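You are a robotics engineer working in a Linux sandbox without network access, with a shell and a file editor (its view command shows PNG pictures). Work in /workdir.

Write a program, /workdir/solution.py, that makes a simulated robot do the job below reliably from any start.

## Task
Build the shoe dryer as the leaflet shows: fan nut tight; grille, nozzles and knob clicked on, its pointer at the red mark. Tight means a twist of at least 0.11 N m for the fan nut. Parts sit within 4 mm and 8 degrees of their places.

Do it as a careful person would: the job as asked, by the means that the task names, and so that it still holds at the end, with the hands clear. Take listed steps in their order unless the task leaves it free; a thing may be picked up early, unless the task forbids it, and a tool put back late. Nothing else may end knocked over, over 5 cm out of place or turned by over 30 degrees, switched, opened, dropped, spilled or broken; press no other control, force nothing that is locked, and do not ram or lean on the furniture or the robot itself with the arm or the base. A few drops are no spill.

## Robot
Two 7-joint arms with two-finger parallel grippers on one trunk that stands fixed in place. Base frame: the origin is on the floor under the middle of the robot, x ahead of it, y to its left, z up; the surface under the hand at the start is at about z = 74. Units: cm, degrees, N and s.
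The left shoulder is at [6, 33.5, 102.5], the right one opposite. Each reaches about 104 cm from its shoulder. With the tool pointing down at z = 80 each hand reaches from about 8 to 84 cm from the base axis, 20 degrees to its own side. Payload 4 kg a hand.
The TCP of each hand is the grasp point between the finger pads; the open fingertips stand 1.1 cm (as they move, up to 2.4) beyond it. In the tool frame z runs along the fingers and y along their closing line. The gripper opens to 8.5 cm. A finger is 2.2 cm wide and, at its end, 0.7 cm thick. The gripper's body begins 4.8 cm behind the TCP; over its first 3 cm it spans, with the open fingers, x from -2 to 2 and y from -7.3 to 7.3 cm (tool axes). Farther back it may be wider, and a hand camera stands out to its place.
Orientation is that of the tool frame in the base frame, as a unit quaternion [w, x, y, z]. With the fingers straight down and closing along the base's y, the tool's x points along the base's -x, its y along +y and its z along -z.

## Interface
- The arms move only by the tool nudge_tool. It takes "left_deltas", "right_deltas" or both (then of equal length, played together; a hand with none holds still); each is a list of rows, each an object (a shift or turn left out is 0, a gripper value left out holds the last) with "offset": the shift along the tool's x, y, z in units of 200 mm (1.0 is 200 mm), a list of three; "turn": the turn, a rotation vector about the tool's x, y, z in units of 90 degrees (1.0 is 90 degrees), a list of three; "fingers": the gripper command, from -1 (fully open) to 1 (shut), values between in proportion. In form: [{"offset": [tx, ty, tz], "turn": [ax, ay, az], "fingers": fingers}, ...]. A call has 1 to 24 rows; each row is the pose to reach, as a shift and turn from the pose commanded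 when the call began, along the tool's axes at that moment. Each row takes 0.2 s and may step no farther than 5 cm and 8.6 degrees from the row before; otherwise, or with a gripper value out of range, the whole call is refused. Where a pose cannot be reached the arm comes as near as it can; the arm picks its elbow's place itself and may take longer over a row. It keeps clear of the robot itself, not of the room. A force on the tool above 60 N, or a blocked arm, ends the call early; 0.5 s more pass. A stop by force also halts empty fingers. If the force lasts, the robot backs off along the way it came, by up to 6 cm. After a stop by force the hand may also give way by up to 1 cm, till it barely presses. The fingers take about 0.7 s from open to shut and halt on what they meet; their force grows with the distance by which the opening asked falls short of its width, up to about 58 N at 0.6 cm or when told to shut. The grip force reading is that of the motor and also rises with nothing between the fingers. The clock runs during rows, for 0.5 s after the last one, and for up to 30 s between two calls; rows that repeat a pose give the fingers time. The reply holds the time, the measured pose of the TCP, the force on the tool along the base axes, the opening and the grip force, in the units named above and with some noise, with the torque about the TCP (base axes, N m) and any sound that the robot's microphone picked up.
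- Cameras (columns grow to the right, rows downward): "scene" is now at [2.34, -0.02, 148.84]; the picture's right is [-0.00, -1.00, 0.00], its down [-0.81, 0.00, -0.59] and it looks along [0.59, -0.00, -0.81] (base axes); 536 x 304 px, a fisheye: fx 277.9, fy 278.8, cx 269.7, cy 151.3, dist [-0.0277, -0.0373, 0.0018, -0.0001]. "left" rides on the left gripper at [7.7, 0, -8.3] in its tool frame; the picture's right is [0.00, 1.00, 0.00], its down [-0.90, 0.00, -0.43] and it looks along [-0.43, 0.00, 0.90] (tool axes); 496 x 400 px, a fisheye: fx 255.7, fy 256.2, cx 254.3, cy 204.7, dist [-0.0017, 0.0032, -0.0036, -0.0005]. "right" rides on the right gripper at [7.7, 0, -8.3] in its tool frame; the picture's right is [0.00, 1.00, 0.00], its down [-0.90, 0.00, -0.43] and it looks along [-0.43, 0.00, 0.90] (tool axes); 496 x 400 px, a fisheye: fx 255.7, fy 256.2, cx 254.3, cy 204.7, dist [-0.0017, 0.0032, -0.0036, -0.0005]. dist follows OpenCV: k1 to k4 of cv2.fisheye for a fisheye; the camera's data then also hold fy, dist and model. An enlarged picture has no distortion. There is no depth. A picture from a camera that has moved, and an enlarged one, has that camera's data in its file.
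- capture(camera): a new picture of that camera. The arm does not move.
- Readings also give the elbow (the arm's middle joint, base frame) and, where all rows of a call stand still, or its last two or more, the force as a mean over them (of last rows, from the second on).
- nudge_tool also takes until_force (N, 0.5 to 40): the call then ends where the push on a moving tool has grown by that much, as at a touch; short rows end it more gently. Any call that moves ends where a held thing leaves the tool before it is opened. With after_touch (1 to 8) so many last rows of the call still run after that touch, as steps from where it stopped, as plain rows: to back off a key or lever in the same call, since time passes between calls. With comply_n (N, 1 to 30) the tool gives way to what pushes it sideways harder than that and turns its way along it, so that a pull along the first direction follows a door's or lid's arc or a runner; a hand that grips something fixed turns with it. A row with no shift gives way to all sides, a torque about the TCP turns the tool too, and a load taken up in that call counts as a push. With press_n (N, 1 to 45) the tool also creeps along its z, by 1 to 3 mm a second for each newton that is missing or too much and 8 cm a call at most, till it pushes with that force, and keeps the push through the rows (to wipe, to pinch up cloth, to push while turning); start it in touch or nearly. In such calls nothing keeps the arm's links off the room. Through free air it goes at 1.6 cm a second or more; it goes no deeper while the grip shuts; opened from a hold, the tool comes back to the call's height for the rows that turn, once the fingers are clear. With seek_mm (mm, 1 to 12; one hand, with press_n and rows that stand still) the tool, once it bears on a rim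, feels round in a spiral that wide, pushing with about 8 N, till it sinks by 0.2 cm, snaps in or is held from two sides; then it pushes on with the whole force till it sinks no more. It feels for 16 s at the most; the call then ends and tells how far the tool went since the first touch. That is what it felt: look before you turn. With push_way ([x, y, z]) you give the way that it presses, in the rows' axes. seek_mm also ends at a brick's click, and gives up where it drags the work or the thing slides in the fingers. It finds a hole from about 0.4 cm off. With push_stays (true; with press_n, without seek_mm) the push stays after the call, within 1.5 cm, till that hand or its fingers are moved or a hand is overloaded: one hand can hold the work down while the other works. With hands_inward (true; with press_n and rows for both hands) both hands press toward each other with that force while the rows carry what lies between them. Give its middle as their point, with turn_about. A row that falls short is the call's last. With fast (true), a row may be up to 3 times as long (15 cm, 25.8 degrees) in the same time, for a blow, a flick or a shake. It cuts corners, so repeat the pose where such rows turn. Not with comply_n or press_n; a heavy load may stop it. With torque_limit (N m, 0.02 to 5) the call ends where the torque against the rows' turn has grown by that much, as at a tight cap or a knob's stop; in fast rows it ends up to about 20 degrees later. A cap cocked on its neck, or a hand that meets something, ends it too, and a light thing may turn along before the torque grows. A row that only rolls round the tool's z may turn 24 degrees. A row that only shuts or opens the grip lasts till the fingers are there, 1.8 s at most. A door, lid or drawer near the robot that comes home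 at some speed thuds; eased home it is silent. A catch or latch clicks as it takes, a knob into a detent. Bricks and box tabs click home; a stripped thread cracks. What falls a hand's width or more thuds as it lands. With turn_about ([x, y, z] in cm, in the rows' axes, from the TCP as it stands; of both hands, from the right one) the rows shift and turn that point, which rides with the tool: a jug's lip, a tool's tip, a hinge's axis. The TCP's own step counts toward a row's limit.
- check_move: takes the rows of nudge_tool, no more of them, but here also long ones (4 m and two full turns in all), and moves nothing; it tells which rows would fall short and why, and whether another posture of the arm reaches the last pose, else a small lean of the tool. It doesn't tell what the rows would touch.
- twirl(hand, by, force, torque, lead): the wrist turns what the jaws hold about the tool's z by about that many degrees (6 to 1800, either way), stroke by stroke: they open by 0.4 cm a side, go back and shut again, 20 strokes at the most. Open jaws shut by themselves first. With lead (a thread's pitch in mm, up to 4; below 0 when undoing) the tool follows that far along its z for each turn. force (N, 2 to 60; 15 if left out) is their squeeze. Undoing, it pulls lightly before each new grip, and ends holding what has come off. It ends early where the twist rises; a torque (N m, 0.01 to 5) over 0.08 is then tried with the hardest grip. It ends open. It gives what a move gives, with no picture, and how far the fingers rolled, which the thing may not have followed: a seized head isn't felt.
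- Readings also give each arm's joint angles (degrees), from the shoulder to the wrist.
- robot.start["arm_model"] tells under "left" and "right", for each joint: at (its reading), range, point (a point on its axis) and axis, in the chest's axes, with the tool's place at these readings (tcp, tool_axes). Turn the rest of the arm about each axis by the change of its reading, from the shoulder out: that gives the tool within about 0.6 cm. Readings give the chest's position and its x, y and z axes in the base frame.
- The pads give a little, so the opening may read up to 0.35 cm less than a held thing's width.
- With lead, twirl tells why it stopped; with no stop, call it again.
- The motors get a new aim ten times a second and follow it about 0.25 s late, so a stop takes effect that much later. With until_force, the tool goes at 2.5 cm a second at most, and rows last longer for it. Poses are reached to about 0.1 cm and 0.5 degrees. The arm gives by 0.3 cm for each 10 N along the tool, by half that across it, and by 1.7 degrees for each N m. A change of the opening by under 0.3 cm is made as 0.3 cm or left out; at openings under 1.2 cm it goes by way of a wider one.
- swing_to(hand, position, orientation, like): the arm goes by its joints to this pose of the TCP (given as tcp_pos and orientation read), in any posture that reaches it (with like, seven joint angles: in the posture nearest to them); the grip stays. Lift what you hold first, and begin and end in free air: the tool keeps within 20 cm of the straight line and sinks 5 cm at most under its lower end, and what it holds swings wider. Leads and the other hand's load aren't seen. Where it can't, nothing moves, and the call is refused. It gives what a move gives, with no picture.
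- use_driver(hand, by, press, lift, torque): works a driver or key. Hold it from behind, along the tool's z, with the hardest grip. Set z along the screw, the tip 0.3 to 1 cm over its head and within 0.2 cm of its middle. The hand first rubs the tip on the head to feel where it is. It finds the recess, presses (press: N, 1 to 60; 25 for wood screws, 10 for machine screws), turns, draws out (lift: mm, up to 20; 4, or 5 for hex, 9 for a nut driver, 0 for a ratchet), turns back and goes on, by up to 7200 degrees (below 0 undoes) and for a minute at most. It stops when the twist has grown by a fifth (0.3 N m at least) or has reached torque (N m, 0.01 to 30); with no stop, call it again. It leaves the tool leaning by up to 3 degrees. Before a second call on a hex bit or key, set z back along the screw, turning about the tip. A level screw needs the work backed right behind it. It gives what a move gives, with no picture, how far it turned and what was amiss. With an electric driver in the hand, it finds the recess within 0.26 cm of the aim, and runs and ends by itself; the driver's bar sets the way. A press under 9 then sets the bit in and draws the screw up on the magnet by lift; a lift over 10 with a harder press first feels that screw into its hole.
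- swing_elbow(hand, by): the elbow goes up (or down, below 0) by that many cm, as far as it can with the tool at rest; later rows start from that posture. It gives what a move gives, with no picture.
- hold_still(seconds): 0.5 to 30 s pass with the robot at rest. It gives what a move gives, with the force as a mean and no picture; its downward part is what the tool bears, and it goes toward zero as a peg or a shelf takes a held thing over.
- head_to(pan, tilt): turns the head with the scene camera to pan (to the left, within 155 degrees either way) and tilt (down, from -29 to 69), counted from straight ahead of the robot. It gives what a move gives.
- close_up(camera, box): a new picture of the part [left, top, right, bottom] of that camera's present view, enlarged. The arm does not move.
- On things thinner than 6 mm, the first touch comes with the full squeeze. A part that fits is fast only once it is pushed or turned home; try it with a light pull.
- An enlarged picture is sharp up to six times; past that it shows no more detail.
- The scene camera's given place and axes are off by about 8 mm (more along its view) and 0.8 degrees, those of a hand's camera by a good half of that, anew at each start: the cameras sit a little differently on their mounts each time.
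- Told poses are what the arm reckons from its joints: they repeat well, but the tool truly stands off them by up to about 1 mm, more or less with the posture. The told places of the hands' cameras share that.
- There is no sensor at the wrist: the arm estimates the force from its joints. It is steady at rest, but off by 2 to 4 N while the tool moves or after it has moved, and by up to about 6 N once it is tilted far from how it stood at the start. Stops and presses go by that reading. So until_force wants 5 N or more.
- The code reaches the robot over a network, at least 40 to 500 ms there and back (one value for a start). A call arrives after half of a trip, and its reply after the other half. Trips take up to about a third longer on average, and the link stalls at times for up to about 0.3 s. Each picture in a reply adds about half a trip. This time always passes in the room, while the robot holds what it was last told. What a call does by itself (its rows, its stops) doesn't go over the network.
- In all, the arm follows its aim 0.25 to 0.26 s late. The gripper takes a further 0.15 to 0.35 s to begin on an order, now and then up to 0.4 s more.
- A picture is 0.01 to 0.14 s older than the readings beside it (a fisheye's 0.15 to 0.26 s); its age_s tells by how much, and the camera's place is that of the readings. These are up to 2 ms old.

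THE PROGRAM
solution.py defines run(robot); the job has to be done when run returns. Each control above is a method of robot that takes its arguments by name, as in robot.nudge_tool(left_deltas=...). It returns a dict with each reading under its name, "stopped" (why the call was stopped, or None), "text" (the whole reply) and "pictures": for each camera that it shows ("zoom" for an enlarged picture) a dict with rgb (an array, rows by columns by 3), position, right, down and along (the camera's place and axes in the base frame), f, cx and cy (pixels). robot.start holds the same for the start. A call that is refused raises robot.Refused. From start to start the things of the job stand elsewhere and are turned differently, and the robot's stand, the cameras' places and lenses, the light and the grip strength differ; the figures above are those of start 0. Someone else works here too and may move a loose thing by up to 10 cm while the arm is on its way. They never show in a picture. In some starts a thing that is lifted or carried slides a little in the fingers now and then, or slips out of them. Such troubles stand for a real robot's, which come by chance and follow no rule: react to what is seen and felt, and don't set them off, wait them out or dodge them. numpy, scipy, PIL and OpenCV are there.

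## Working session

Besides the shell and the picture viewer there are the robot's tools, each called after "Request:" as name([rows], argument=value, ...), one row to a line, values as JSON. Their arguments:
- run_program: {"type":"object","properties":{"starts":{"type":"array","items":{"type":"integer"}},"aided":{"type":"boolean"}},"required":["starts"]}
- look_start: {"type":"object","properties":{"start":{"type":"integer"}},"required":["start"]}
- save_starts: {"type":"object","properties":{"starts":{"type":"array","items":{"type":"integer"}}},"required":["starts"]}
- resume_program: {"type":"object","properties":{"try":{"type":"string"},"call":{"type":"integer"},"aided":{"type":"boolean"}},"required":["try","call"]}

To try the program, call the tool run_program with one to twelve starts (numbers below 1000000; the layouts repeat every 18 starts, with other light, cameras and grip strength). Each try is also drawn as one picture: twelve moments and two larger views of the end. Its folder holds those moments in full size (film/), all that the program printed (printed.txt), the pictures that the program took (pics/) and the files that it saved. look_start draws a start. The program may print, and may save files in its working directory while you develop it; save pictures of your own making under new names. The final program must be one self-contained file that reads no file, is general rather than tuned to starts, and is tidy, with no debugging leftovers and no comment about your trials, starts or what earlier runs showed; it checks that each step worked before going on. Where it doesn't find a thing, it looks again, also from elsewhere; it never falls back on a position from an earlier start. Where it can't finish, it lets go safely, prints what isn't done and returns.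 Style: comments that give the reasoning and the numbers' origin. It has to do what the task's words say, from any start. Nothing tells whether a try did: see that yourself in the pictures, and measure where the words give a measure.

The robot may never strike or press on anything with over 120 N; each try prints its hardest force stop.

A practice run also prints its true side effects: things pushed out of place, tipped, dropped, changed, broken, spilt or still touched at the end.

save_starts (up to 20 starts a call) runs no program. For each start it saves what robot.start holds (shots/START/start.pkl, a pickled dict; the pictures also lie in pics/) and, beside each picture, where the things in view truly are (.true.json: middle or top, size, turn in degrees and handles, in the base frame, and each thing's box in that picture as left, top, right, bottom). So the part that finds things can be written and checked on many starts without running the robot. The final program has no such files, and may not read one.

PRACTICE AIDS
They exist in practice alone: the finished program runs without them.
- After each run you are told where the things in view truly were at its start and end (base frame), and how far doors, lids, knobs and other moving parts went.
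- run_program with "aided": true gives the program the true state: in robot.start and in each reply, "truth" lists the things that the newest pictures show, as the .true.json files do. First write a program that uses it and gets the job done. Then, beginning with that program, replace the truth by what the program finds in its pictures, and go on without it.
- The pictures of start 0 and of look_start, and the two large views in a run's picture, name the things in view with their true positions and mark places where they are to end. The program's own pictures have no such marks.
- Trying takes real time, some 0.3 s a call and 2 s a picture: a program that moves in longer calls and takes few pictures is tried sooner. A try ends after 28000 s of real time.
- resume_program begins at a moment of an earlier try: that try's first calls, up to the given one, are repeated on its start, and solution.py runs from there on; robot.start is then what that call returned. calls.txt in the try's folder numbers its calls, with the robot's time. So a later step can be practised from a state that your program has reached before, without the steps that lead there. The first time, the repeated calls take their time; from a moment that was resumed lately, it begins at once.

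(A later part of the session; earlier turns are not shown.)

View /workdir/pics/m0.png

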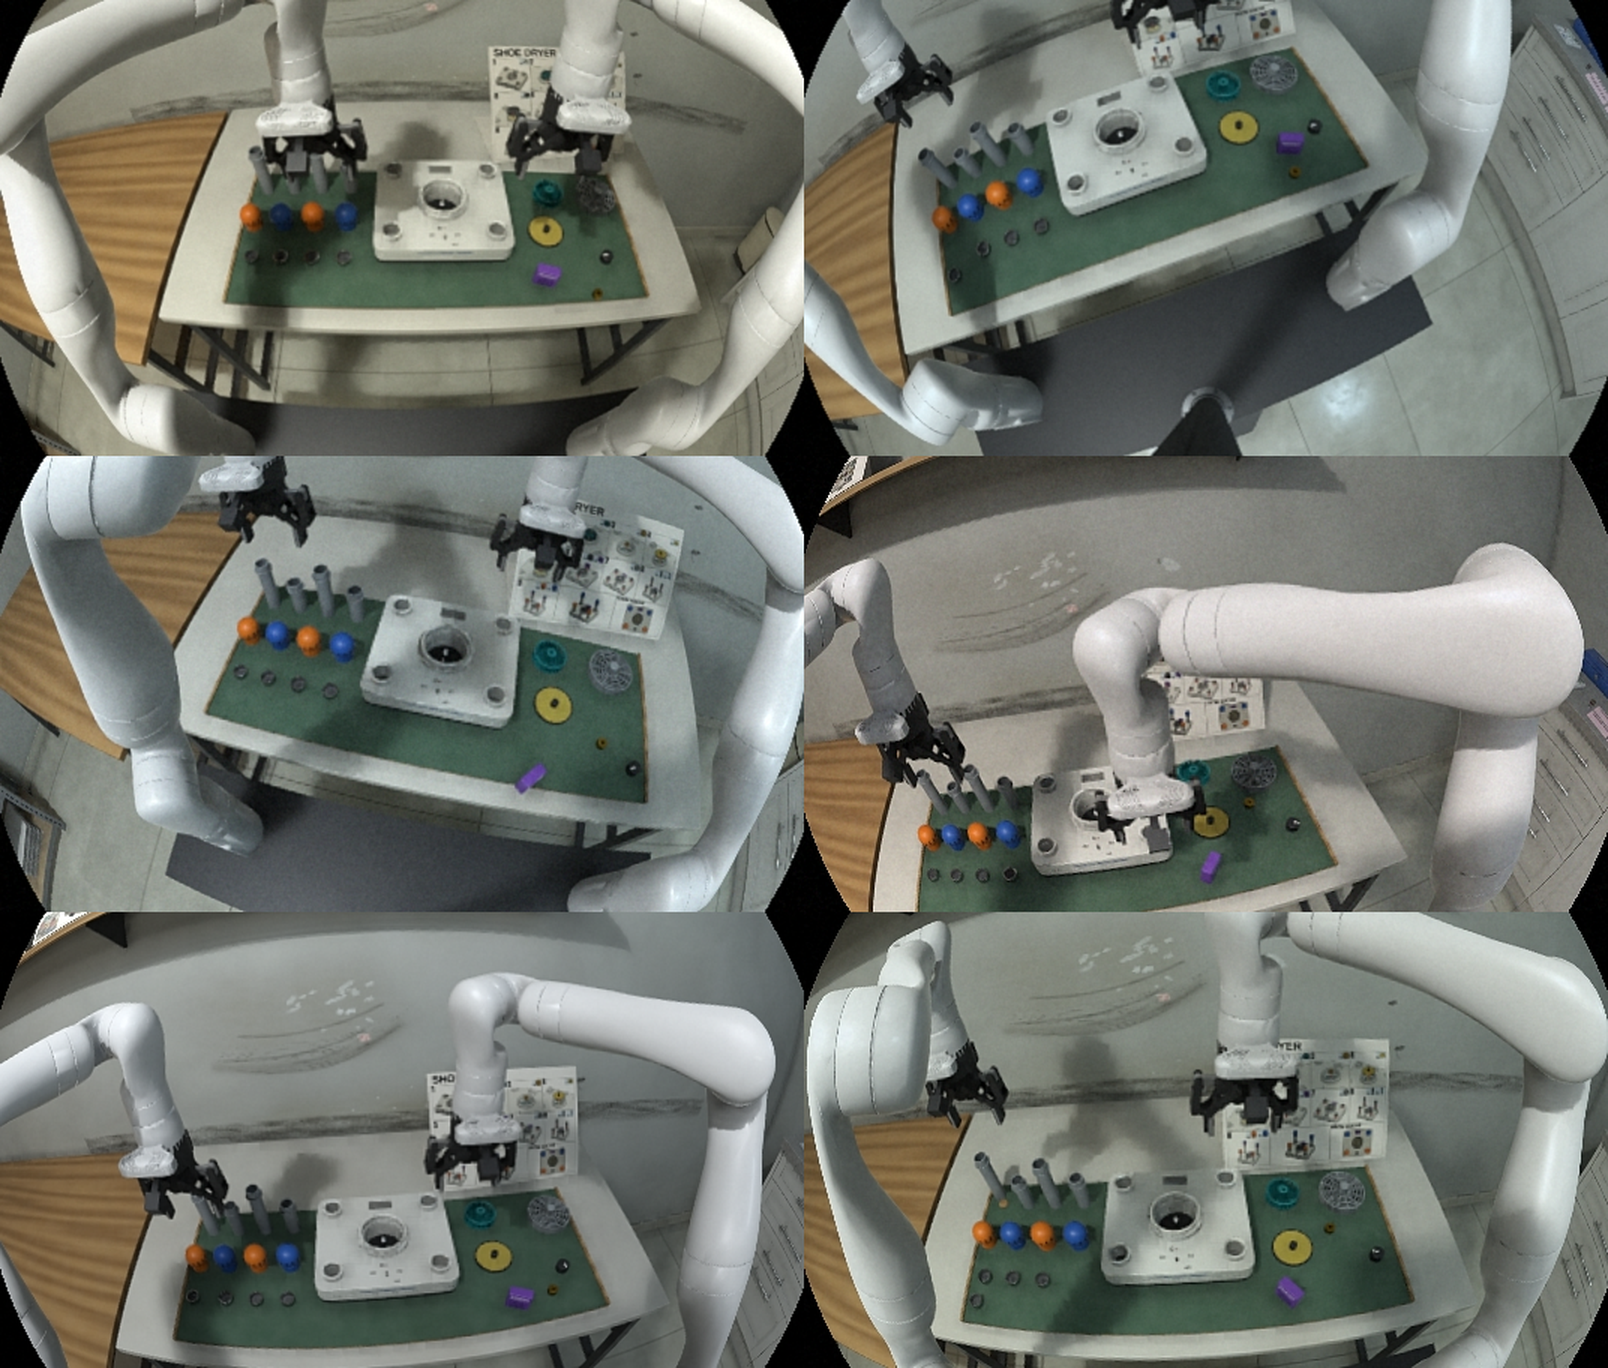

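View /workdir/pics/m2.png

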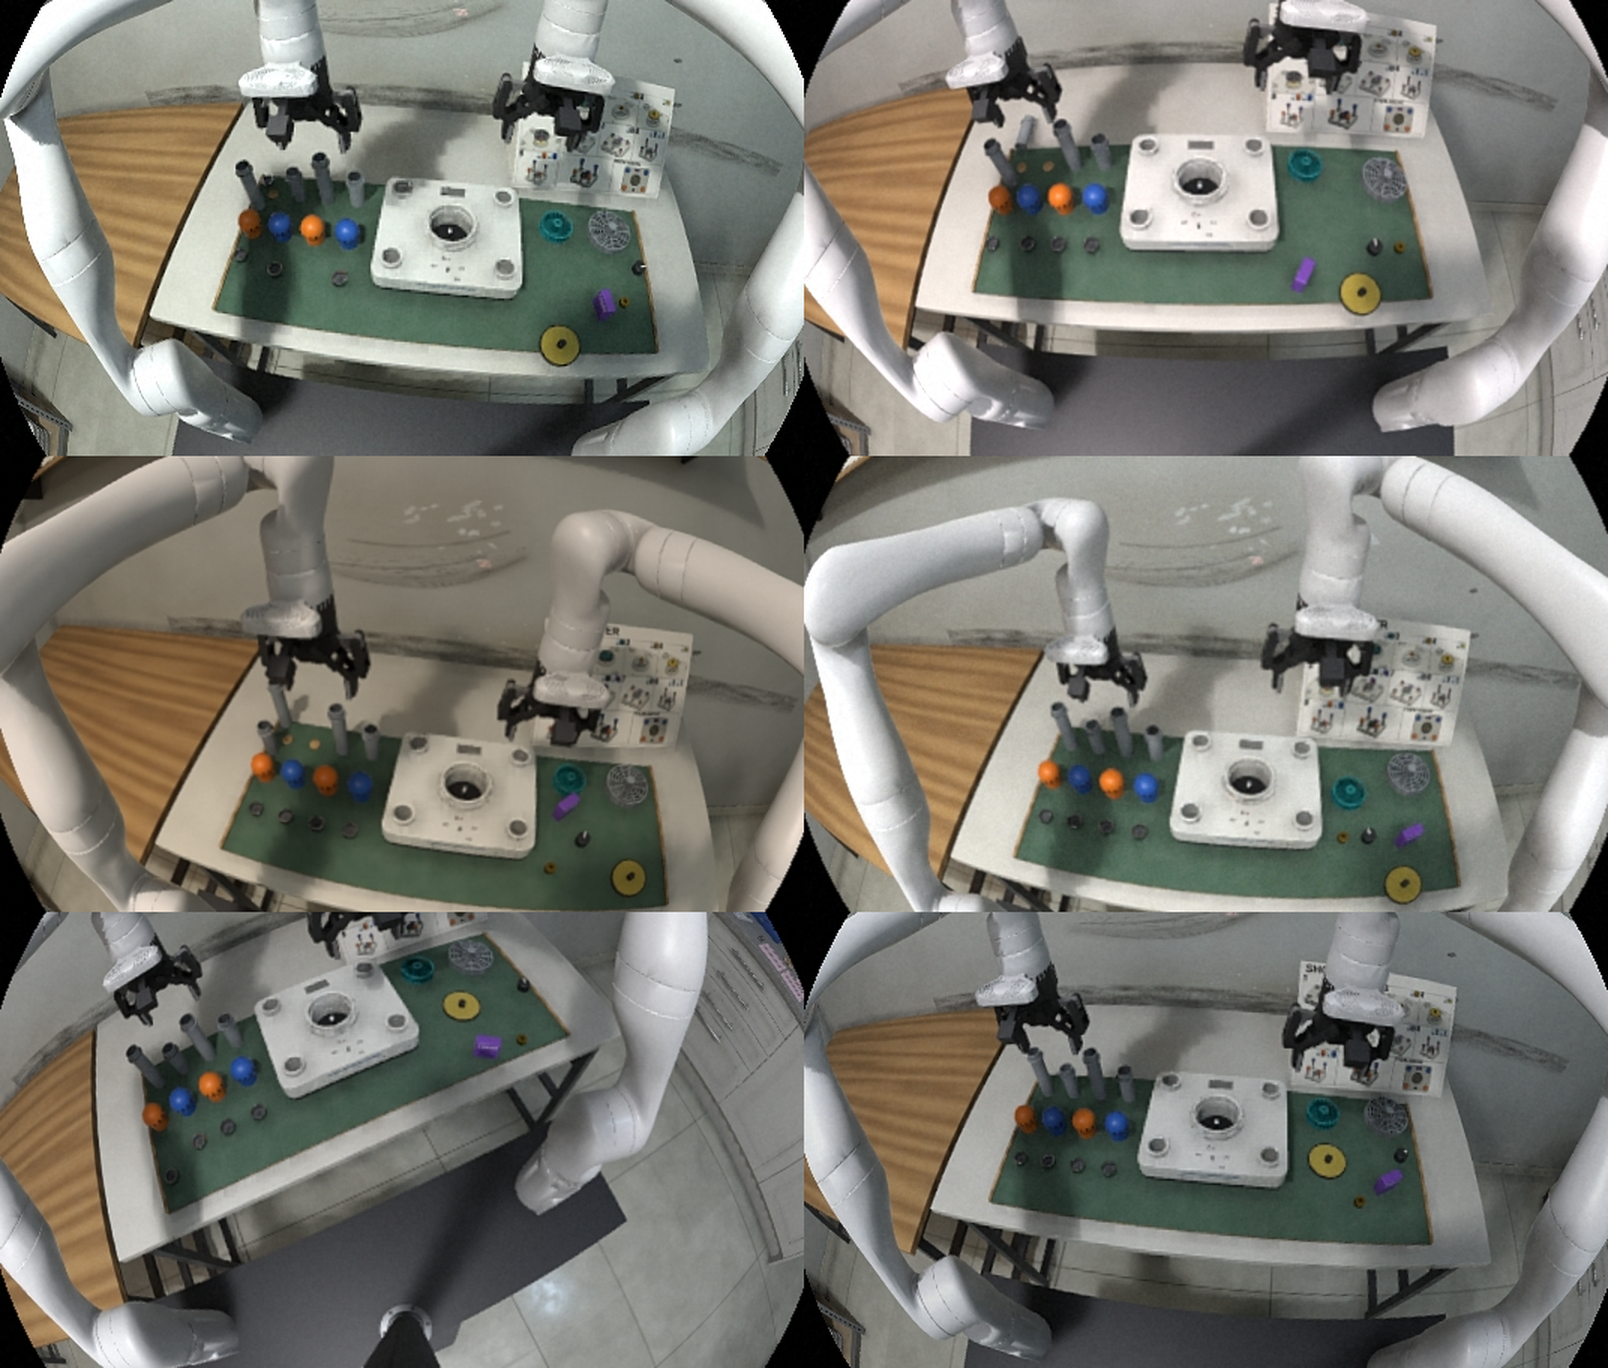

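```bash
cd /workdir; mkdir -p dev; cat > dev/base.py <<'E'
import numpy as np, cv2, pickle
from scipy.spatial.transform import Rotation as Rot
DOWN=np.diag([-1.,1,-1])
def Rz(d): return Rot.from_euler('z',d,degrees=True).as_matrix()
def Ry(d): return Rot.from_euler('y',d,degrees=True).as_matrix()
def Rx(d): return Rot.from_euler('x',d,degrees=True).as_matrix()
def q2R(q): return Rot.from_quat([q[1],q[2],q[3],q[0]]).as_matrix()
def R2q(R):
    x,y,z,w=Rot.from_matrix(R).as_quat(); return [w,x,y,z]
class Arm:
    def __init__(s,robot,side):
        s.r=robot;s.side=side;s.last=robot.start;s.f=None
    @property
    def p(s): return np.array(s.last[s.side+'_tcp_pos'],float)
    @property
    def R(s): return q2R(s.last[s.side+'_orientation'])
    def rows(s,p,R,f=None,step=4.,ang=7.):
        d=s.R.T@(np.array(p,float)-s.p); rv=Rot.from_matrix(s.R.T@R).as_rotvec(degrees=True)
        n=int(max(1,np.ceil(np.linalg.norm(d)/step),np.ceil(np.linalg.norm(rv)/ang)))
        out=[]
        for i in range(1,n+1):
            row={'offset':list(d*i/n/20),'turn':list(rv*i/n/90)}
            if f is not None: row['fingers']=f
            out.append(row)
        return out
    def nudge(s,rows,**k):
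        s.last=s.r.nudge_tool(**{s.side+'_deltas':rows},**k); return s.last
    def go(s,p,R=None,f=None,step=4.,**k):
        R=s.R if R is None else R
        while True:
            rows=s.rows(p,R,f,step)
            r=s.nudge(rows[:24],**k)
            if len(rows)<=24 or r['stopped']: return r
def save(name,pic):
    pickle.dump(pic,open(name+'.pkl','wb'))
E
cat dev/base.py > solution.py; cat >> solution.py <<'E'
def run(robot):
    L=Arm(robot,'left');Rr=Arm(robot,'right')
    print(robot.start.get('truth'))
    r=L.go([30,40,112],DOWN); print(r['text']); print(r.keys(), r['pictures'].keys())
    r=Rr.go([30,-50,112],DOWN); print(r['text'])
    r=robot.head_to(pan=-18,tilt=35); print(r['text'],r['pictures'].keys())
    r=robot.capture(camera='scene'); print(r['text'])
    r=robot.close_up(camera='scene',box=[200,100,340,230]); print(r['text'], {k:(v.shape if k=='rgb' else v) for k,v in r['pictures']['zoom'].items()})
    r=Rr.go([58,-30,112],Ry(-45)@DOWN); print(r['text'])
    r=robot.capture(camera='right')
    r=robot.close_up(camera='right',box=[150,60,350,260]); print(r['text'], {k:(v.shape if k=='rgb' else v) for k,v in r['pictures']['zoom'].items()})
E
```

```text
(no output)
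```

Request:
run_program(starts=[0], aided=true)

```text
start 0: the program ran to its end; ended at 12 s after 8 calls; force stops 0; side effects: none; picture: runs/003_start0/film.png
truly, at the start (base frame, cm): fan wheel middle [65.2, -33.7, 76.3], turned -180.0 degrees; dust filter middle [54.5, -31.0, 75.9], turned -90.0 degrees; scent cartridge middle [41.8, -28.1, 77.4], turned 73.0 degrees; lint strainer middle [47.5, 14.0, 75.6], turned -90.0 degrees; long air pipe middle [67.5, 35.0, 81.9], turned -90.0 degrees; lint strainer middle [47.5, 21.0, 75.6], turned -90.0 degrees; long air pipe middle [67.5, 21.0, 81.9], turned -90.0 degrees; lint strainer middle [47.5, 28.0, 75.6], turned -90.0 degrees; short air pipe middle [67.5, 14.0, 79.4], turned -90.0 degrees; lint strainer middle [47.5, 35.0, 75.6], turned -90.0 degrees; short air pipe middle [67.5, 28.0, 79.4], turned -90.0 degrees; fan nut middle [37.8, -40.0, 75.5], turned -140.0 degrees; fan grille middle [64.5, -46.7, 76.7], turned -111.0 degrees; timer knob middle [46.8, -44.6, 75.9], turned 7.0 degrees; blue shoe nozzle middle [57.0, 14.0, 78.0], turned -90.0 degrees; blue shoe nozzle middle [57.0, 29.0, 78.0], turned -90.0 degrees
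truly, at the end (base frame, cm): fan wheel middle [65.2, -33.7, 76.3], turned -180.0 degrees; dust filter middle [54.5, -31.0, 75.9], turned -90.0 degrees; scent cartridge middle [41.8, -28.1, 77.4], turned 73.0 degrees; lint strainer middle [47.5, 14.0, 75.6], turned -90.0 degrees; long air pipe middle [67.5, 35.0, 81.9], turned -90.0 degrees; lint strainer middle [47.5, 21.0, 75.6], turned -90.0 degrees; long air pipe middle [67.5, 21.0, 81.9], turned -90.0 degrees; lint strainer middle [47.5, 28.0, 75.6], turned -90.0 degrees; short air pipe middle [67.5, 14.0, 79.4], turned -90.0 degrees; lint strainer middle [47.5, 35.0, 75.6], turned -90.0 degrees; short air pipe middle [67.5, 28.0, 79.4], turned -90.0 degrees; fan nut middle [37.8, -40.0, 75.5], turned -140.0 degrees; fan grille middle [64.5, -46.7, 76.7], turned -111.0 degrees; timer knob middle [46.8, -44.6, 75.9], turned 7.0 degrees; blue shoe nozzle middle [57.0, 14.0, 78.0], turned -90.0 degrees; blue shoe nozzle middle [57.0, 29.0, 78.0], turned -90.0 degrees
sp_force: 0.1
right_joint angles: [-100.7, 37.0, -114.9, 94.0, 33.5, 101.1, 168.0]
right_elbow: [-0.11, -57.18, 136.39]
right joints allow a turn about the tool's z of: [360.0, -30.0]
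chest position: [0.03, 0.01, 102.47]
chest axes: [[1.0, -0.0001, 0.0], [0.0001, 1.0, 0.0], [0.0, 0.0, 1.0]]
head pan, tilt: [-0.1, 53.9]
clock: 8.8
left_tcp_pos: [30.02, 40.0, 112.0]
left_orientation: [0.001, 0.0, 1.0, -0.001]
left_contact_force: [-1.4, -0.5, -1.1]
left_moment: [0.04, -0.34, 0.08]
left_grip_width: 8.53
left_grasp_force: 0.0
left_joint angles: [52.9, -18.7, 48.6, 102.1, 13.8, 90.4, 174.3]
left_elbow: [-1.29, 43.9, 142.5]
right_tcp_pos: [30.04, -50.03, 112.02]
right_orientation: [0.0, 0.0, 1.0, 0.001]
right_contact_force: [-0.7, 2.8, -0.1]
right_moment: [-0.52, 0.11, -0.36]
right_grip_width: 8.53
right_grasp_force: 0.0
right_joint angles: [-100.6, 36.7, -114.7, 94.0, 33.5, 101.1, 168.0]
right_elbow: [0.09, -57.01, 136.62]
chest position: [0.03, 0.01, 102.47]
chest axes: [[1.0, 0.0, 0.0], [0.0, 1.0, 0.0], [0.0, 0.0, 1.0]]
head pan, tilt: [-18.0, 35.0] dict_keys([])
taken
3.62 times; it has an f, cx and cy of its own {'position': array([  3.59,  -3.  , 151.76]), 'right': array([-0.3098, -0.9508,  0.    ]), 'down': array([-0.5453,  0.1777, -0.8192]), 'along': array([ 0.7789, -0.2538, -0.5735]), 'f': 1007.3, 'cx': 266.8, 'cy': 213.6, 'age_s': 0.227, 'rgb': (536, 536, 3)}
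clock: 11.3
left_tcp_pos: [30.0, 40.02, 111.99]
left_orientation: [0.002, 0.0, 1.0, -0.001]
left_contact_force: [-0.4, -0.4, -1.2]
left_moment: [0.04, -0.17, 0.06]
left_grip_width: 8.53
left_grasp_force: 0.0
left_joint angles: [52.9, -18.8, 48.5, 102.1, 13.9, 90.4, 174.2]
left_elbow: [-1.29, 43.9, 142.5]
right_tcp_pos: [57.91, -29.89, 111.74]
right_orientation: [0.377, 0.0, 0.926, -0.003]
right_contact_force: [-2.5, -0.4, -2.8]
right_moment: [-0.05, -0.45, -0.31]
right_grip_width: 8.53
right_grasp_force: 0.0
right_joint angles: [-65.2, 19.3, -89.8, 107.0, 54.6, 39.2, 129.2]
right_elbow: [10.51, -45.59, 142.38]
right joints allow a turn about the tool's z of: [340.0, -60.0]
chest position: [0.03, 0.01, 102.47]
chest axes: [[1.0, 0.0, 0.0], [0.0, 1.0, 0.0], [0.0, 0.0, 1.0]]
head pan, tilt: [-18.0, 35.0]
2.07 times; it has an f, cx and cy of its own {'position': array([ 46.7 , -29.82, 112.39]), 'right': array([ 4.0e-04,  1.0e+00, -5.9e-03]), 'down': array([0.343 , 0.0054, 0.9394]), 'along': array([ 0.9394, -0.0024, -0.343 ]), 'f': 530.5, 'cx': 259.8, 'cy': 366.1, 'age_s': 0.173, 'rgb': (496, 496, 3)}
```

```bash
cd /workdir; ls -R runs/003_start0; cat runs/003_start0/calls.txt; head -c 3000 runs/003_start0/printed.txt | tail -c 1200; grep -n dict_keys runs/003_start0/printed.txt
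```

```text
runs/003_start0:
calls.txt
film
film.png
pics
printed.txt
solution.py

runs/003_start0/film:
00_0s.png
01_0s.png
02_7s.png
03_7s.png
04_7s.png
05_7s.png
06_9s.png
07_9s.png
08_9s.png
09_9s.png
10_12s.png
11_12s.png

runs/003_start0/pics:
000_left.json
000_left.png
000_right.json
000_right.png
000_scene.json
000_scene.png
005_scene.json
005_scene.png
006_zoom.json
006_zoom.png
008_right.json
008_right.png
009_zoom.json
009_zoom.png
1 4.6 s nudge_tool
2 7.5 s nudge_tool
3 8.8 s head_to
4 8.8 s capture
5 8.9 s close_up
6 11.3 s nudge_tool
7 11.3 s capture
8 11.6 s close_up
6, 75.9], 'size': [3.0, 3.0, 2.0], 'yaw': 7.0, 'tilt': 0, 'foot_top_z': [74.9, 76.9]}, {'name': 'blue shoe nozzle', 'centre': [57.0, 14.0, 78.0], 'size': [5.1, 5.1, 6.2], 'yaw': -90.0, 'tilt': 0, 'foot_top_z': [74.9, 81.1]}, {'name': 'blue shoe nozzle', 'centre': [57.0, 29.0, 78.0], 'size': [5.1, 5.1, 6.2], 'yaw': -90.0, 'tilt': 0, 'foot_top_z': [74.9, 81.1]}]
clock: 4.6
left_tcp_pos: [29.97, 40.05, 112.0]
left_orientation: [0.001, 0.0, 1.0, -0.004]
left_contact_force: [-0.8, -1.2, -1.7]
left_moment: [0.25, -0.28, 0.02]
left_grip_width: 8.53
left_grasp_force: 0.1
left_joint angles: [53.1, -18.9, 48.8, 102.1, 13.8, 90.5, 174.3]
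left_elbow: [-1.32, 44.0, 142.41]
right_tcp_pos: [41.33, -20.16, 108.44]
right_orientation: [0.0, 0.001, 1.0, 0.001]
right_contact_force: [0.3, -1.0, -0.8]
right_moment: [-0.01, 0.16, -0.01]
right_grip_width: 8.53
right_grasp_force: 0.1
right_joint angles: [-27.2, 18.1, -63.5, 88.3, 16.2, 83.7, 143.0]
right_elbow: [16.71, -39.5, 142.7]
left joints allow a turn about the tool's z of: [50.0, -360.0]
chest position: [0.03, 0.01, 102.47]
chest axes: [[1.0, 0.0, 0.0], [0.0, 1.0, 0.0], [0.0, 0.0, 1.0]]
head pan, tilt: [-0.1, 53.9]
dict_keys(['stopped', 'text', 'clo23:dict_keys(['stopped', 'text', 'clock', 'left_tcp_pos', 'left_orientation', 'left_contact_force', 'left_moment', 'left_grip_width', 'left_grasp_force', 'left_joint angles', 'left_elbow', 'right_tcp_pos', 'right_orientation', 'right_contact_force', 'right_moment', 'right_grip_width', 'right_grasp_force', 'right_joint angles', 'right_elbow', "left joints allow a turn about the tool's z of", 'chest position', 'chest axes', 'head pan, tilt', 'truth', 'pictures']) dict_keys([])
64:head pan, tilt: [-18.0, 35.0] dict_keys([])
```

View /workdir/runs/003_start0/film.png

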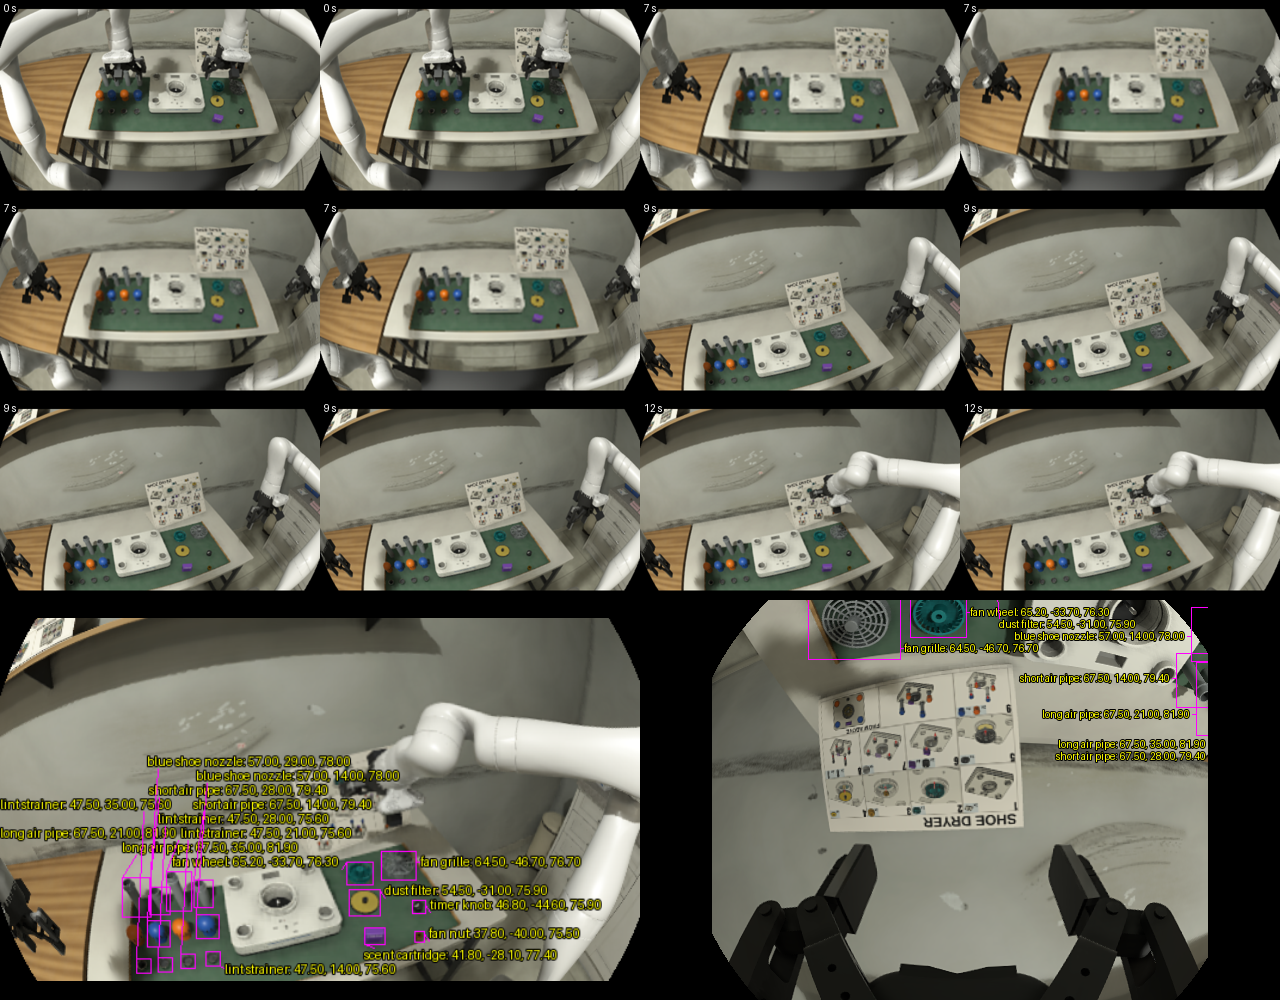

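```bash
cd /workdir; cat dev/base.py > solution.py; cat >> solution.py <<'E'
def run(robot):
    L=Arm(robot,'left');Rr=Arm(robot,'right')
    r=L.go([30,40,112],DOWN)
    r=Rr.go([45,-30,112],DOWN)
    r=Rr.go([66,-30,104],Ry(-40)@DOWN); print(r['text'])
    r=robot.capture(camera='right')
    for y in (40,130):
        for x in (70,160,250):
            r=robot.close_up(camera='right',box=[x,y,x+110,y+110])
    r=Rr.go([55,-6,100],Ry(20)@DOWN); print(r['text'])
    r=robot.capture(camera='right')
    r=robot.close_up(camera='right',box=[100,50,400,350])
E
```

```text
(no output)
```

Request:
run_program(starts=[0])

```text
start 0: the program ran to its end; ended at 11 s after 13 calls; force stops 0; side effects: none; picture: runs/004_start0/film.png
truly, at the start (base frame, cm): fan wheel middle [65.2, -33.7, 76.3], turned -180.0 degrees; dust filter middle [54.5, -31.0, 75.9], turned -90.0 degrees; scent cartridge middle [41.8, -28.1, 77.4], turned 73.0 degrees; lint strainer middle [47.5, 14.0, 75.6], turned -90.0 degrees; long air pipe middle [67.5, 35.0, 81.9], turned -90.0 degrees; lint strainer middle [47.5, 21.0, 75.6], turned -90.0 degrees; long air pipe middle [67.5, 21.0, 81.9], turned -90.0 degrees; lint strainer middle [47.5, 28.0, 75.6], turned -90.0 degrees; short air pipe middle [67.5, 14.0, 79.4], turned -90.0 degrees; lint strainer middle [47.5, 35.0, 75.6], turned -90.0 degrees; short air pipe middle [67.5, 28.0, 79.4], turned -90.0 degrees; fan nut middle [37.8, -40.0, 75.5], turned -140.0 degrees; fan grille middle [64.5, -46.7, 76.7], turned -111.0 degrees; timer knob middle [46.8, -44.6, 75.9], turned 7.0 degrees; blue shoe nozzle middle [57.0, 14.0, 78.0], turned -90.0 degrees; blue shoe nozzle middle [57.0, 29.0, 78.0], turned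 -90.0 degrees
truly, at the end (base frame, cm): fan wheel middle [65.2, -33.7, 76.3], turned -180.0 degrees; dust filter middle [54.5, -31.0, 75.9], turned -90.0 degrees; scent cartridge middle [41.8, -28.1, 77.4], turned 73.0 degrees; lint strainer middle [47.5, 14.0, 75.6], turned -90.0 degrees; long air pipe middle [67.5, 35.0, 81.9], turned -90.0 degrees; lint strainer middle [47.5, 21.0, 75.6], turned -90.0 degrees; long air pipe middle [67.5, 21.0, 81.9], turned -90.0 degrees; lint strainer middle [47.5, 28.0, 75.6], turned -90.0 degrees; short air pipe middle [67.5, 14.0, 79.4], turned -90.0 degrees; lint strainer middle [47.5, 35.0, 75.6], turned -90.0 degrees; short air pipe middle [67.5, 28.0, 79.4], turned -90.0 degrees; fan nut middle [37.8, -40.0, 75.5], turned -140.0 degrees; fan grille middle [64.5, -46.7, 76.7], turned -111.0 degrees; timer knob middle [46.8, -44.6, 75.9], turned 7.0 degrees; blue shoe nozzle middle [57.0, 14.0, 78.0], turned -90.0 degrees; blue shoe nozzle middle [57.0, 29.0, 78.0], turned -90.0 degrees
clock: 7.7
left_tcp_pos: [30.0, 40.05, 112.01]
left_orientation: [0.001, 0.0, 1.0, -0.001]
left_contact_force: [-1.4, -0.7, -1.3]
left_moment: [0.1, -0.29, 0.05]
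left_grip_width: 8.53
left_grasp_force: 0.0
left_joint angles: [52.9, -18.8, 48.6, 102.1, 13.8, 90.4, 174.3]
left_elbow: [-1.29, 43.9, 142.5]
right_tcp_pos: [66.02, -29.99, 104.03]
right_orientation: [0.34, -0.001, 0.94, -0.005]
right_contact_force: [-0.3, 0.6, 0.1]
right_moment: [-0.23, 0.1, -0.38]
right_grip_width: 8.53
right_grasp_force: 0.0
right_joint angles: [-28.1, 23.8, -45.4, 99.5, 48.8, 30.7, 135.6]
right_elbow: [20.29, -41.41, 141.22]
right joints allow a turn about the tool's z of: [360.0, -50.0]
chest position: [0.03, 0.01, 102.47]
chest axes: [[1.0, 0.0001, 0.0], [-0.0001, 1.0, 0.0], [0.0, 0.0, 1.0]]
head pan, tilt: [-0.1, 53.9]
clock: 10.8
left_tcp_pos: [29.99, 40.07, 112.01]
left_orientation: [0.001, 0.0, 1.0, -0.001]
left_contact_force: [-0.8, -0.4, -0.3]
left_moment: [0.04, -0.19, 0.04]
left_grip_width: 8.53
left_grasp_force: 0.0
left_joint angles: [52.9, -18.8, 48.6, 102.1, 13.9, 90.5, 174.3]
left_elbow: [-1.29, 43.9, 142.5]
right_tcp_pos: [54.83, -5.93, 100.02]
right_orientation: [-0.17, -0.004, 0.985, 0.003]
right_contact_force: [0.4, 0.6, 0.1]
right_moment: [0.02, 0.14, -0.12]
right_grip_width: 8.53
right_grasp_force: 0.0
right_joint angles: [13.6, 58.3, -46.3, 33.2, 25.4, 112.1, 140.0]
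right_elbow: [40.7, -25.27, 125.0]
right joints allow a turn about the tool's z of: [330.0, -40.0]
chest position: [0.03, 0.01, 102.47]
chest axes: [[1.0, 0.0001, 0.0], [-0.0001, 1.0, 0.0], [0.0, 0.0, 1.0]]
head pan, tilt: [-0.1, 53.9]
```

```bash
cd /workdir; ls runs/004_start0/pics; cat > dev/mont.py <<'E'
import sys
from PIL import Image
def mont(out,files,cols,rot=0,scale=1):
    ims=[Image.open(f).convert('RGB').rotate(rot,expand=True) for f in files]
    w=max(i.width for i in ims);h=max(i.height for i in ims)
    rows=(len(ims)+cols-1)//cols
    M=Image.new('RGB',(w*cols,h*rows))
    for k,i in enumerate(ims): M.paste(i,(k%cols*w,k//cols*h))
    if scale!=1: M=M.resize((int(M.width*scale),int(M.height*scale)),Image.LANCZOS)
    M.save(out)
if __name__=='__main__':
    mont(sys.argv[1],sys.argv[5:],int(sys.argv[2]),int(sys.argv[3]),float(sys.argv[4]))
E
python3 dev/mont.py pics/leaf.png 3 180 1 $(ls runs/004_start0/pics/*zoom.png | head -6 | tac)
```

```text
000_left.json
000_left.png
000_right.json
000_right.png
000_scene.json
000_scene.png
005_right.json
005_right.png
006_zoom.json
006_zoom.png
007_zoom.json
007_zoom.png
008_zoom.json
008_zoom.png
009_zoom.json
009_zoom.png
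010_zoom.json
010_zoom.png
011_zoom.json
011_zoom.png
014_right.json
014_right.png
015_zoom.json
015_zoom.png
```

View /workdir/pics/leaf.png

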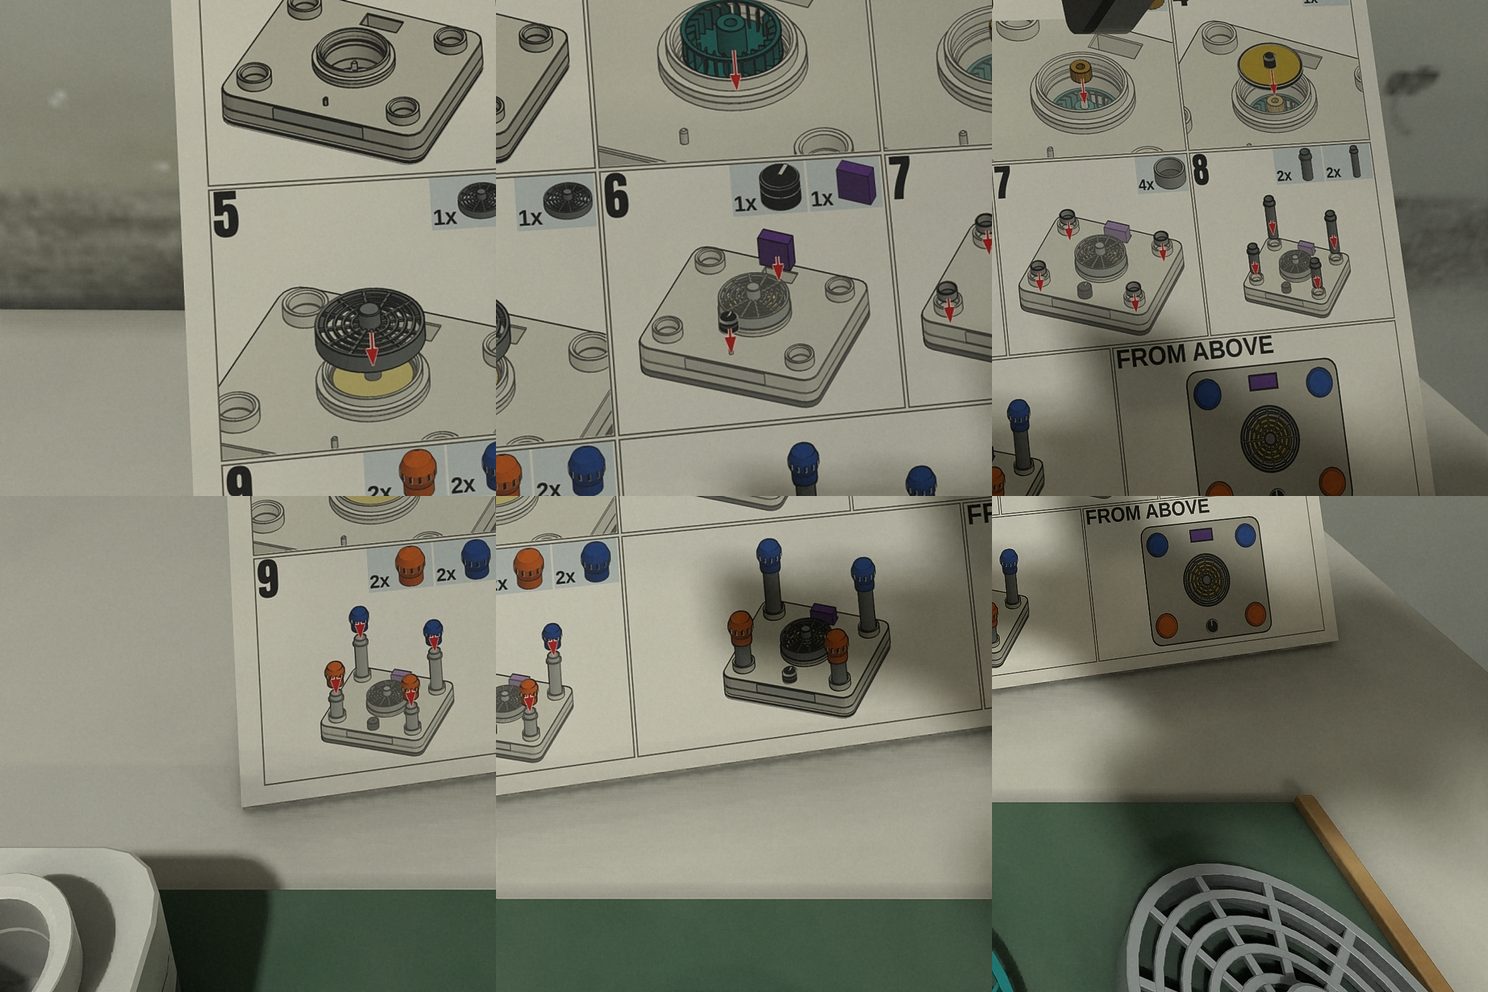

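```bash
cd /workdir; python3 dev/mont.py pics/a.png 2 180 1.4 runs/004_start0/pics/014_right.png runs/004_start0/pics/015_zoom.png
```

```text
(no output)
```

View /workdir/pics/a.png

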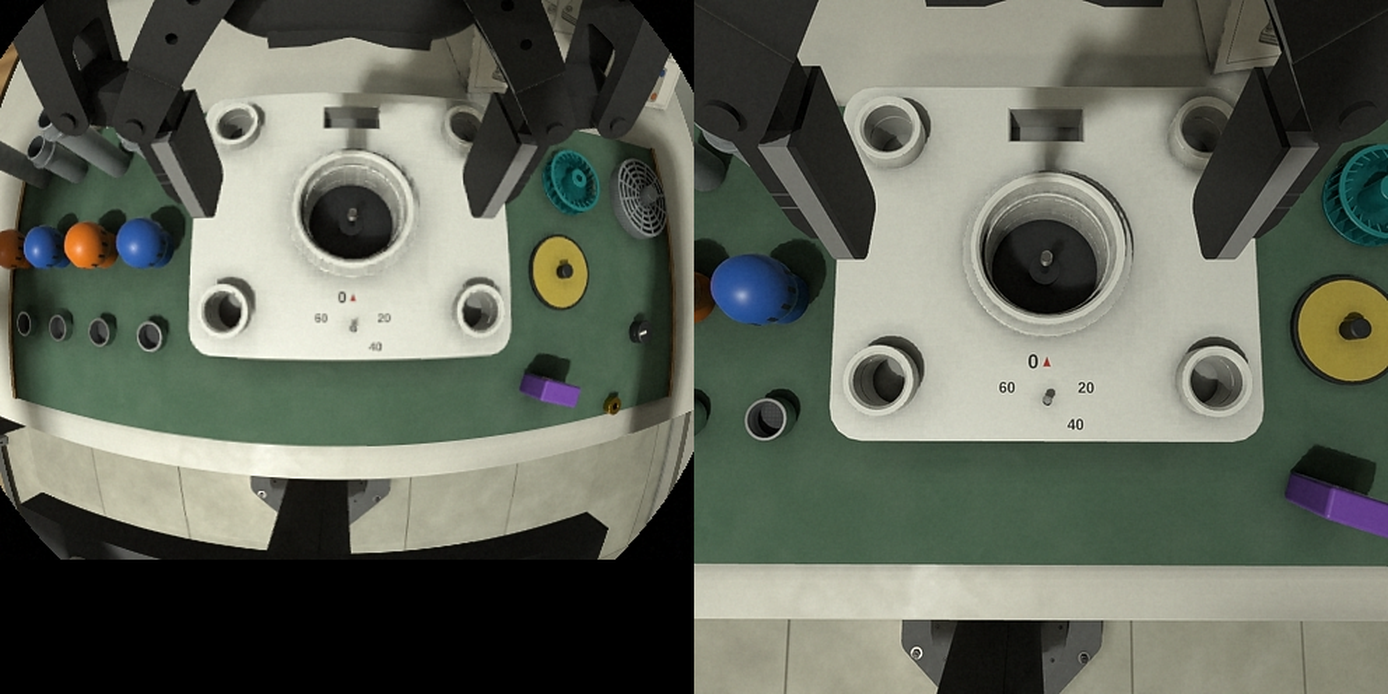

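```bash
cd /workdir; cat >> dev/base.py <<'E'
CAM=np.array([7.7,0,-8.3]); ALONG=np.array([-0.43,0,0.9028])
def proj(pic,P):
    P=np.atleast_2d(np.array(P,float))-pic['position']
    x,y,z=P@pic['right'],P@pic['down'],P@pic['along']
    if pic.get('model')=='fisheye':
        r=np.hypot(x,y)+1e-12;t=np.arctan2(r,z);k=pic['dist']
        td=t*(1+k[0]*t**2+k[1]*t**4+k[2]*t**6+k[3]*t**8)
        return np.c_[pic['cx']+pic['f']*td*x/r,pic['cy']+pic['fy']*td*y/r]
    return np.c_[pic['cx']+pic['f']*x/z,pic['cy']+pic['f']*y/z]
def campic(arm):
    p=dict(arm.r.start['pictures'][arm.side]);R=arm.R
    p['position']=arm.p+R@CAM;p['along']=R@ALONG;p['right']=R[:,1];p['down']=np.cross(p['along'],p['right'])
    return p
def zoom(arm,P,half,name=None):
    c=campic(arm);u=proj(c,P)[0];h=max(41,c['f']*half/np.linalg.norm(np.array(P)-c['position']))
    h=min(h,199)
    u=np.clip(u,[h,h],[496-h,400-h])
    r=arm.r.close_up(camera=arm.side,box=[int(u[0]-h),int(u[1]-h),int(u[0]+h),int(u[1]+h)])
    z=r['pictures']['zoom']
    if name:
        z=dict(z);z['tcp']=arm.p;z['R']=arm.R;z['side']=arm.side;save(name,z);cv2.imwrite(name+'.png',z['rgb'][::-1,::-1,::-1])
    return z
def view(arm,P,dist,R,off=0):
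    # camera looks at P, off degrees toward picture top
    d=R@(Ry(-off)@ALONG)
    p=np.array(P,float)-dist*d-R@CAM
    arm.go(p,R,step=5); arm.go(p,R); return p
E
cat dev/base.py > solution.py; cat >> solution.py <<'E'
def run(robot):
    L=Arm(robot,'left');A=Arm(robot,'right')
    r=L.go([40,40,112],DOWN)
    things={'fan':([65.2,-33.7,76.3],5),'grille':([64.5,-46.7,76.7],7),'filter':([54.5,-31,75.9],5.5),'cart':([41.8,-28.1,77.4],4),'knob':([46.8,-44.6,75.9],2.5),'nut':([37.8,-40,75.5],2.5),
       'shaft':([57,-6,79],7),'spindle':([47,-6,81],3),'slot':([67.5,-6,81],4),'sockR':([47.5,-17,81],3.5)}
    for n,(P,h) in things.items():
        P=np.array(P,float)
        A.go(P+[7.7,0,11],DOWN);A.go(P+[7.7,0,11],DOWN)
        zoom(A,P,h,n+'_a')
        A.go(P+[-4,0,9],DOWN);A.go(P+[-4,0,9],DOWN)
        zoom(A,P,h,n+'_b')
        A.go(A.p+[0,0,8])
    A.go([45,-30,110],DOWN)
    A=L
    things={'strainer':([47.5,14,75.6],2.5),'nozzle':([57,14,78],4),'pipe':([67.5,14,83],4),'long':([67.5,21,88],4),'sockL':([47.5,5,81],3.5)}
    for n,(P,h) in things.items():
        P=np.array(P,float)
        q=P+[7.7,0,11];q[2]=max(q[2],93)
        A.go(q,DOWN);A.go(q,DOWN)
        zoom(A,P,h,n+'_a')
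        q=P+[-6,0,9];q[2]=max(q[2],93)
        A.go(q,DOWN);A.go(q,DOWN)
        zoom(A,P,h,n+'_b')
        A.go(A.p+[0,0,6])
E
```

```text
(no output)
```

Request:
run_program(starts=[0])

```text
start 0: the program ran to its end; ended at 114 s after 107 calls; force stops 0; side effects: none; picture: runs/005_start0/film.png
truly, at the start (base frame, cm): fan wheel middle [65.2, -33.7, 76.3], turned -180.0 degrees; dust filter middle [54.5, -31.0, 75.9], turned -90.0 degrees; scent cartridge middle [41.8, -28.1, 77.4], turned 73.0 degrees; lint strainer middle [47.5, 14.0, 75.6], turned -90.0 degrees; long air pipe middle [67.5, 35.0, 81.9], turned -90.0 degrees; lint strainer middle [47.5, 21.0, 75.6], turned -90.0 degrees; long air pipe middle [67.5, 21.0, 81.9], turned -90.0 degrees; lint strainer middle [47.5, 28.0, 75.6], turned -90.0 degrees; short air pipe middle [67.5, 14.0, 79.4], turned -90.0 degrees; lint strainer middle [47.5, 35.0, 75.6], turned -90.0 degrees; short air pipe middle [67.5, 28.0, 79.4], turned -90.0 degrees; fan nut middle [37.8, -40.0, 75.5], turned -140.0 degrees; fan grille middle [64.5, -46.7, 76.7], turned -111.0 degrees; timer knob middle [46.8, -44.6, 75.9], turned 7.0 degrees; blue shoe nozzle middle [57.0, 14.0, 78.0], turned -90.0 degrees; blue shoe nozzle middle [57.0, 29.0, 78.0], turned -90.0 degrees
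truly, at the end (base frame, cm): fan wheel middle [65.2, -33.7, 76.3], turned -180.0 degrees; dust filter middle [54.5, -31.0, 75.9], turned -90.0 degrees; scent cartridge middle [41.8, -28.1, 77.4], turned 73.0 degrees; lint strainer middle [47.5, 14.0, 75.6], turned -90.0 degrees; long air pipe middle [67.5, 35.0, 81.9], turned -90.0 degrees; lint strainer middle [47.5, 21.0, 75.6], turned -90.0 degrees; long air pipe middle [67.5, 21.0, 81.9], turned -90.0 degrees; lint strainer middle [47.5, 28.0, 75.6], turned -90.0 degrees; short air pipe middle [67.5, 14.0, 79.4], turned -90.0 degrees; lint strainer middle [47.5, 35.0, 75.6], turned -90.0 degrees; short air pipe middle [67.5, 28.0, 79.4], turned -90.0 degrees; fan nut middle [37.8, -40.0, 75.5], turned -140.0 degrees; fan grille middle [64.5, -46.7, 76.7], turned -111.0 degrees; timer knob middle [46.8, -44.6, 75.9], turned 7.0 degrees; blue shoe nozzle middle [57.0, 14.0, 78.0], turned -90.0 degrees; blue shoe nozzle middle [57.0, 29.0, 78.0], turned -90.0 degrees
```

```bash
cd /workdir; ls runs/005_start0 | tr '\n' ' '; D=runs/005_start0; python3 dev/mont.py pics/a.png 4 0 0.8 $D/{fan,grille,filter,cart,knob,nut}_?.png;  python3 dev/mont.py pics/b.png 4 0 0.8 $D/{shaft,spindle,slot,sockR,sockL,strainer}_?.png; python3 dev/mont.py pics/c.png 4 0 0.6 $D/{nozzle,pipe,long}_?.png
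```

```text
calls.txt cart_a.pkl cart_a.png cart_b.pkl cart_b.png fan_a.pkl fan_a.png fan_b.pkl fan_b.png film film.png filter_a.pkl filter_a.png filter_b.pkl filter_b.png grille_a.pkl grille_a.png grille_b.pkl grille_b.png knob_a.pkl knob_a.png knob_b.pkl knob_b.png long_a.pkl long_a.png long_b.pkl long_b.png nozzle_a.pkl nozzle_a.png nozzle_b.pkl nozzle_b.png nut_a.pkl nut_a.png nut_b.pkl nut_b.png pics pipe_a.pkl pipe_a.png pipe_b.pkl pipe_b.png printed.txt shaft_a.pkl shaft_a.png shaft_b.pkl shaft_b.png slot_a.pkl slot_a.png slot_b.pkl slot_b.png sockL_a.pkl sockL_a.png sockL_b.pkl sockL_b.png sockR_a.pkl sockR_a.png sockR_b.pkl sockR_b.png solution.py spindle_a.pkl spindle_a.png spindle_b.pkl spindle_b.png strainer_a.pkl strainer_a.png strainer_b.pkl strainer_b.png 
```

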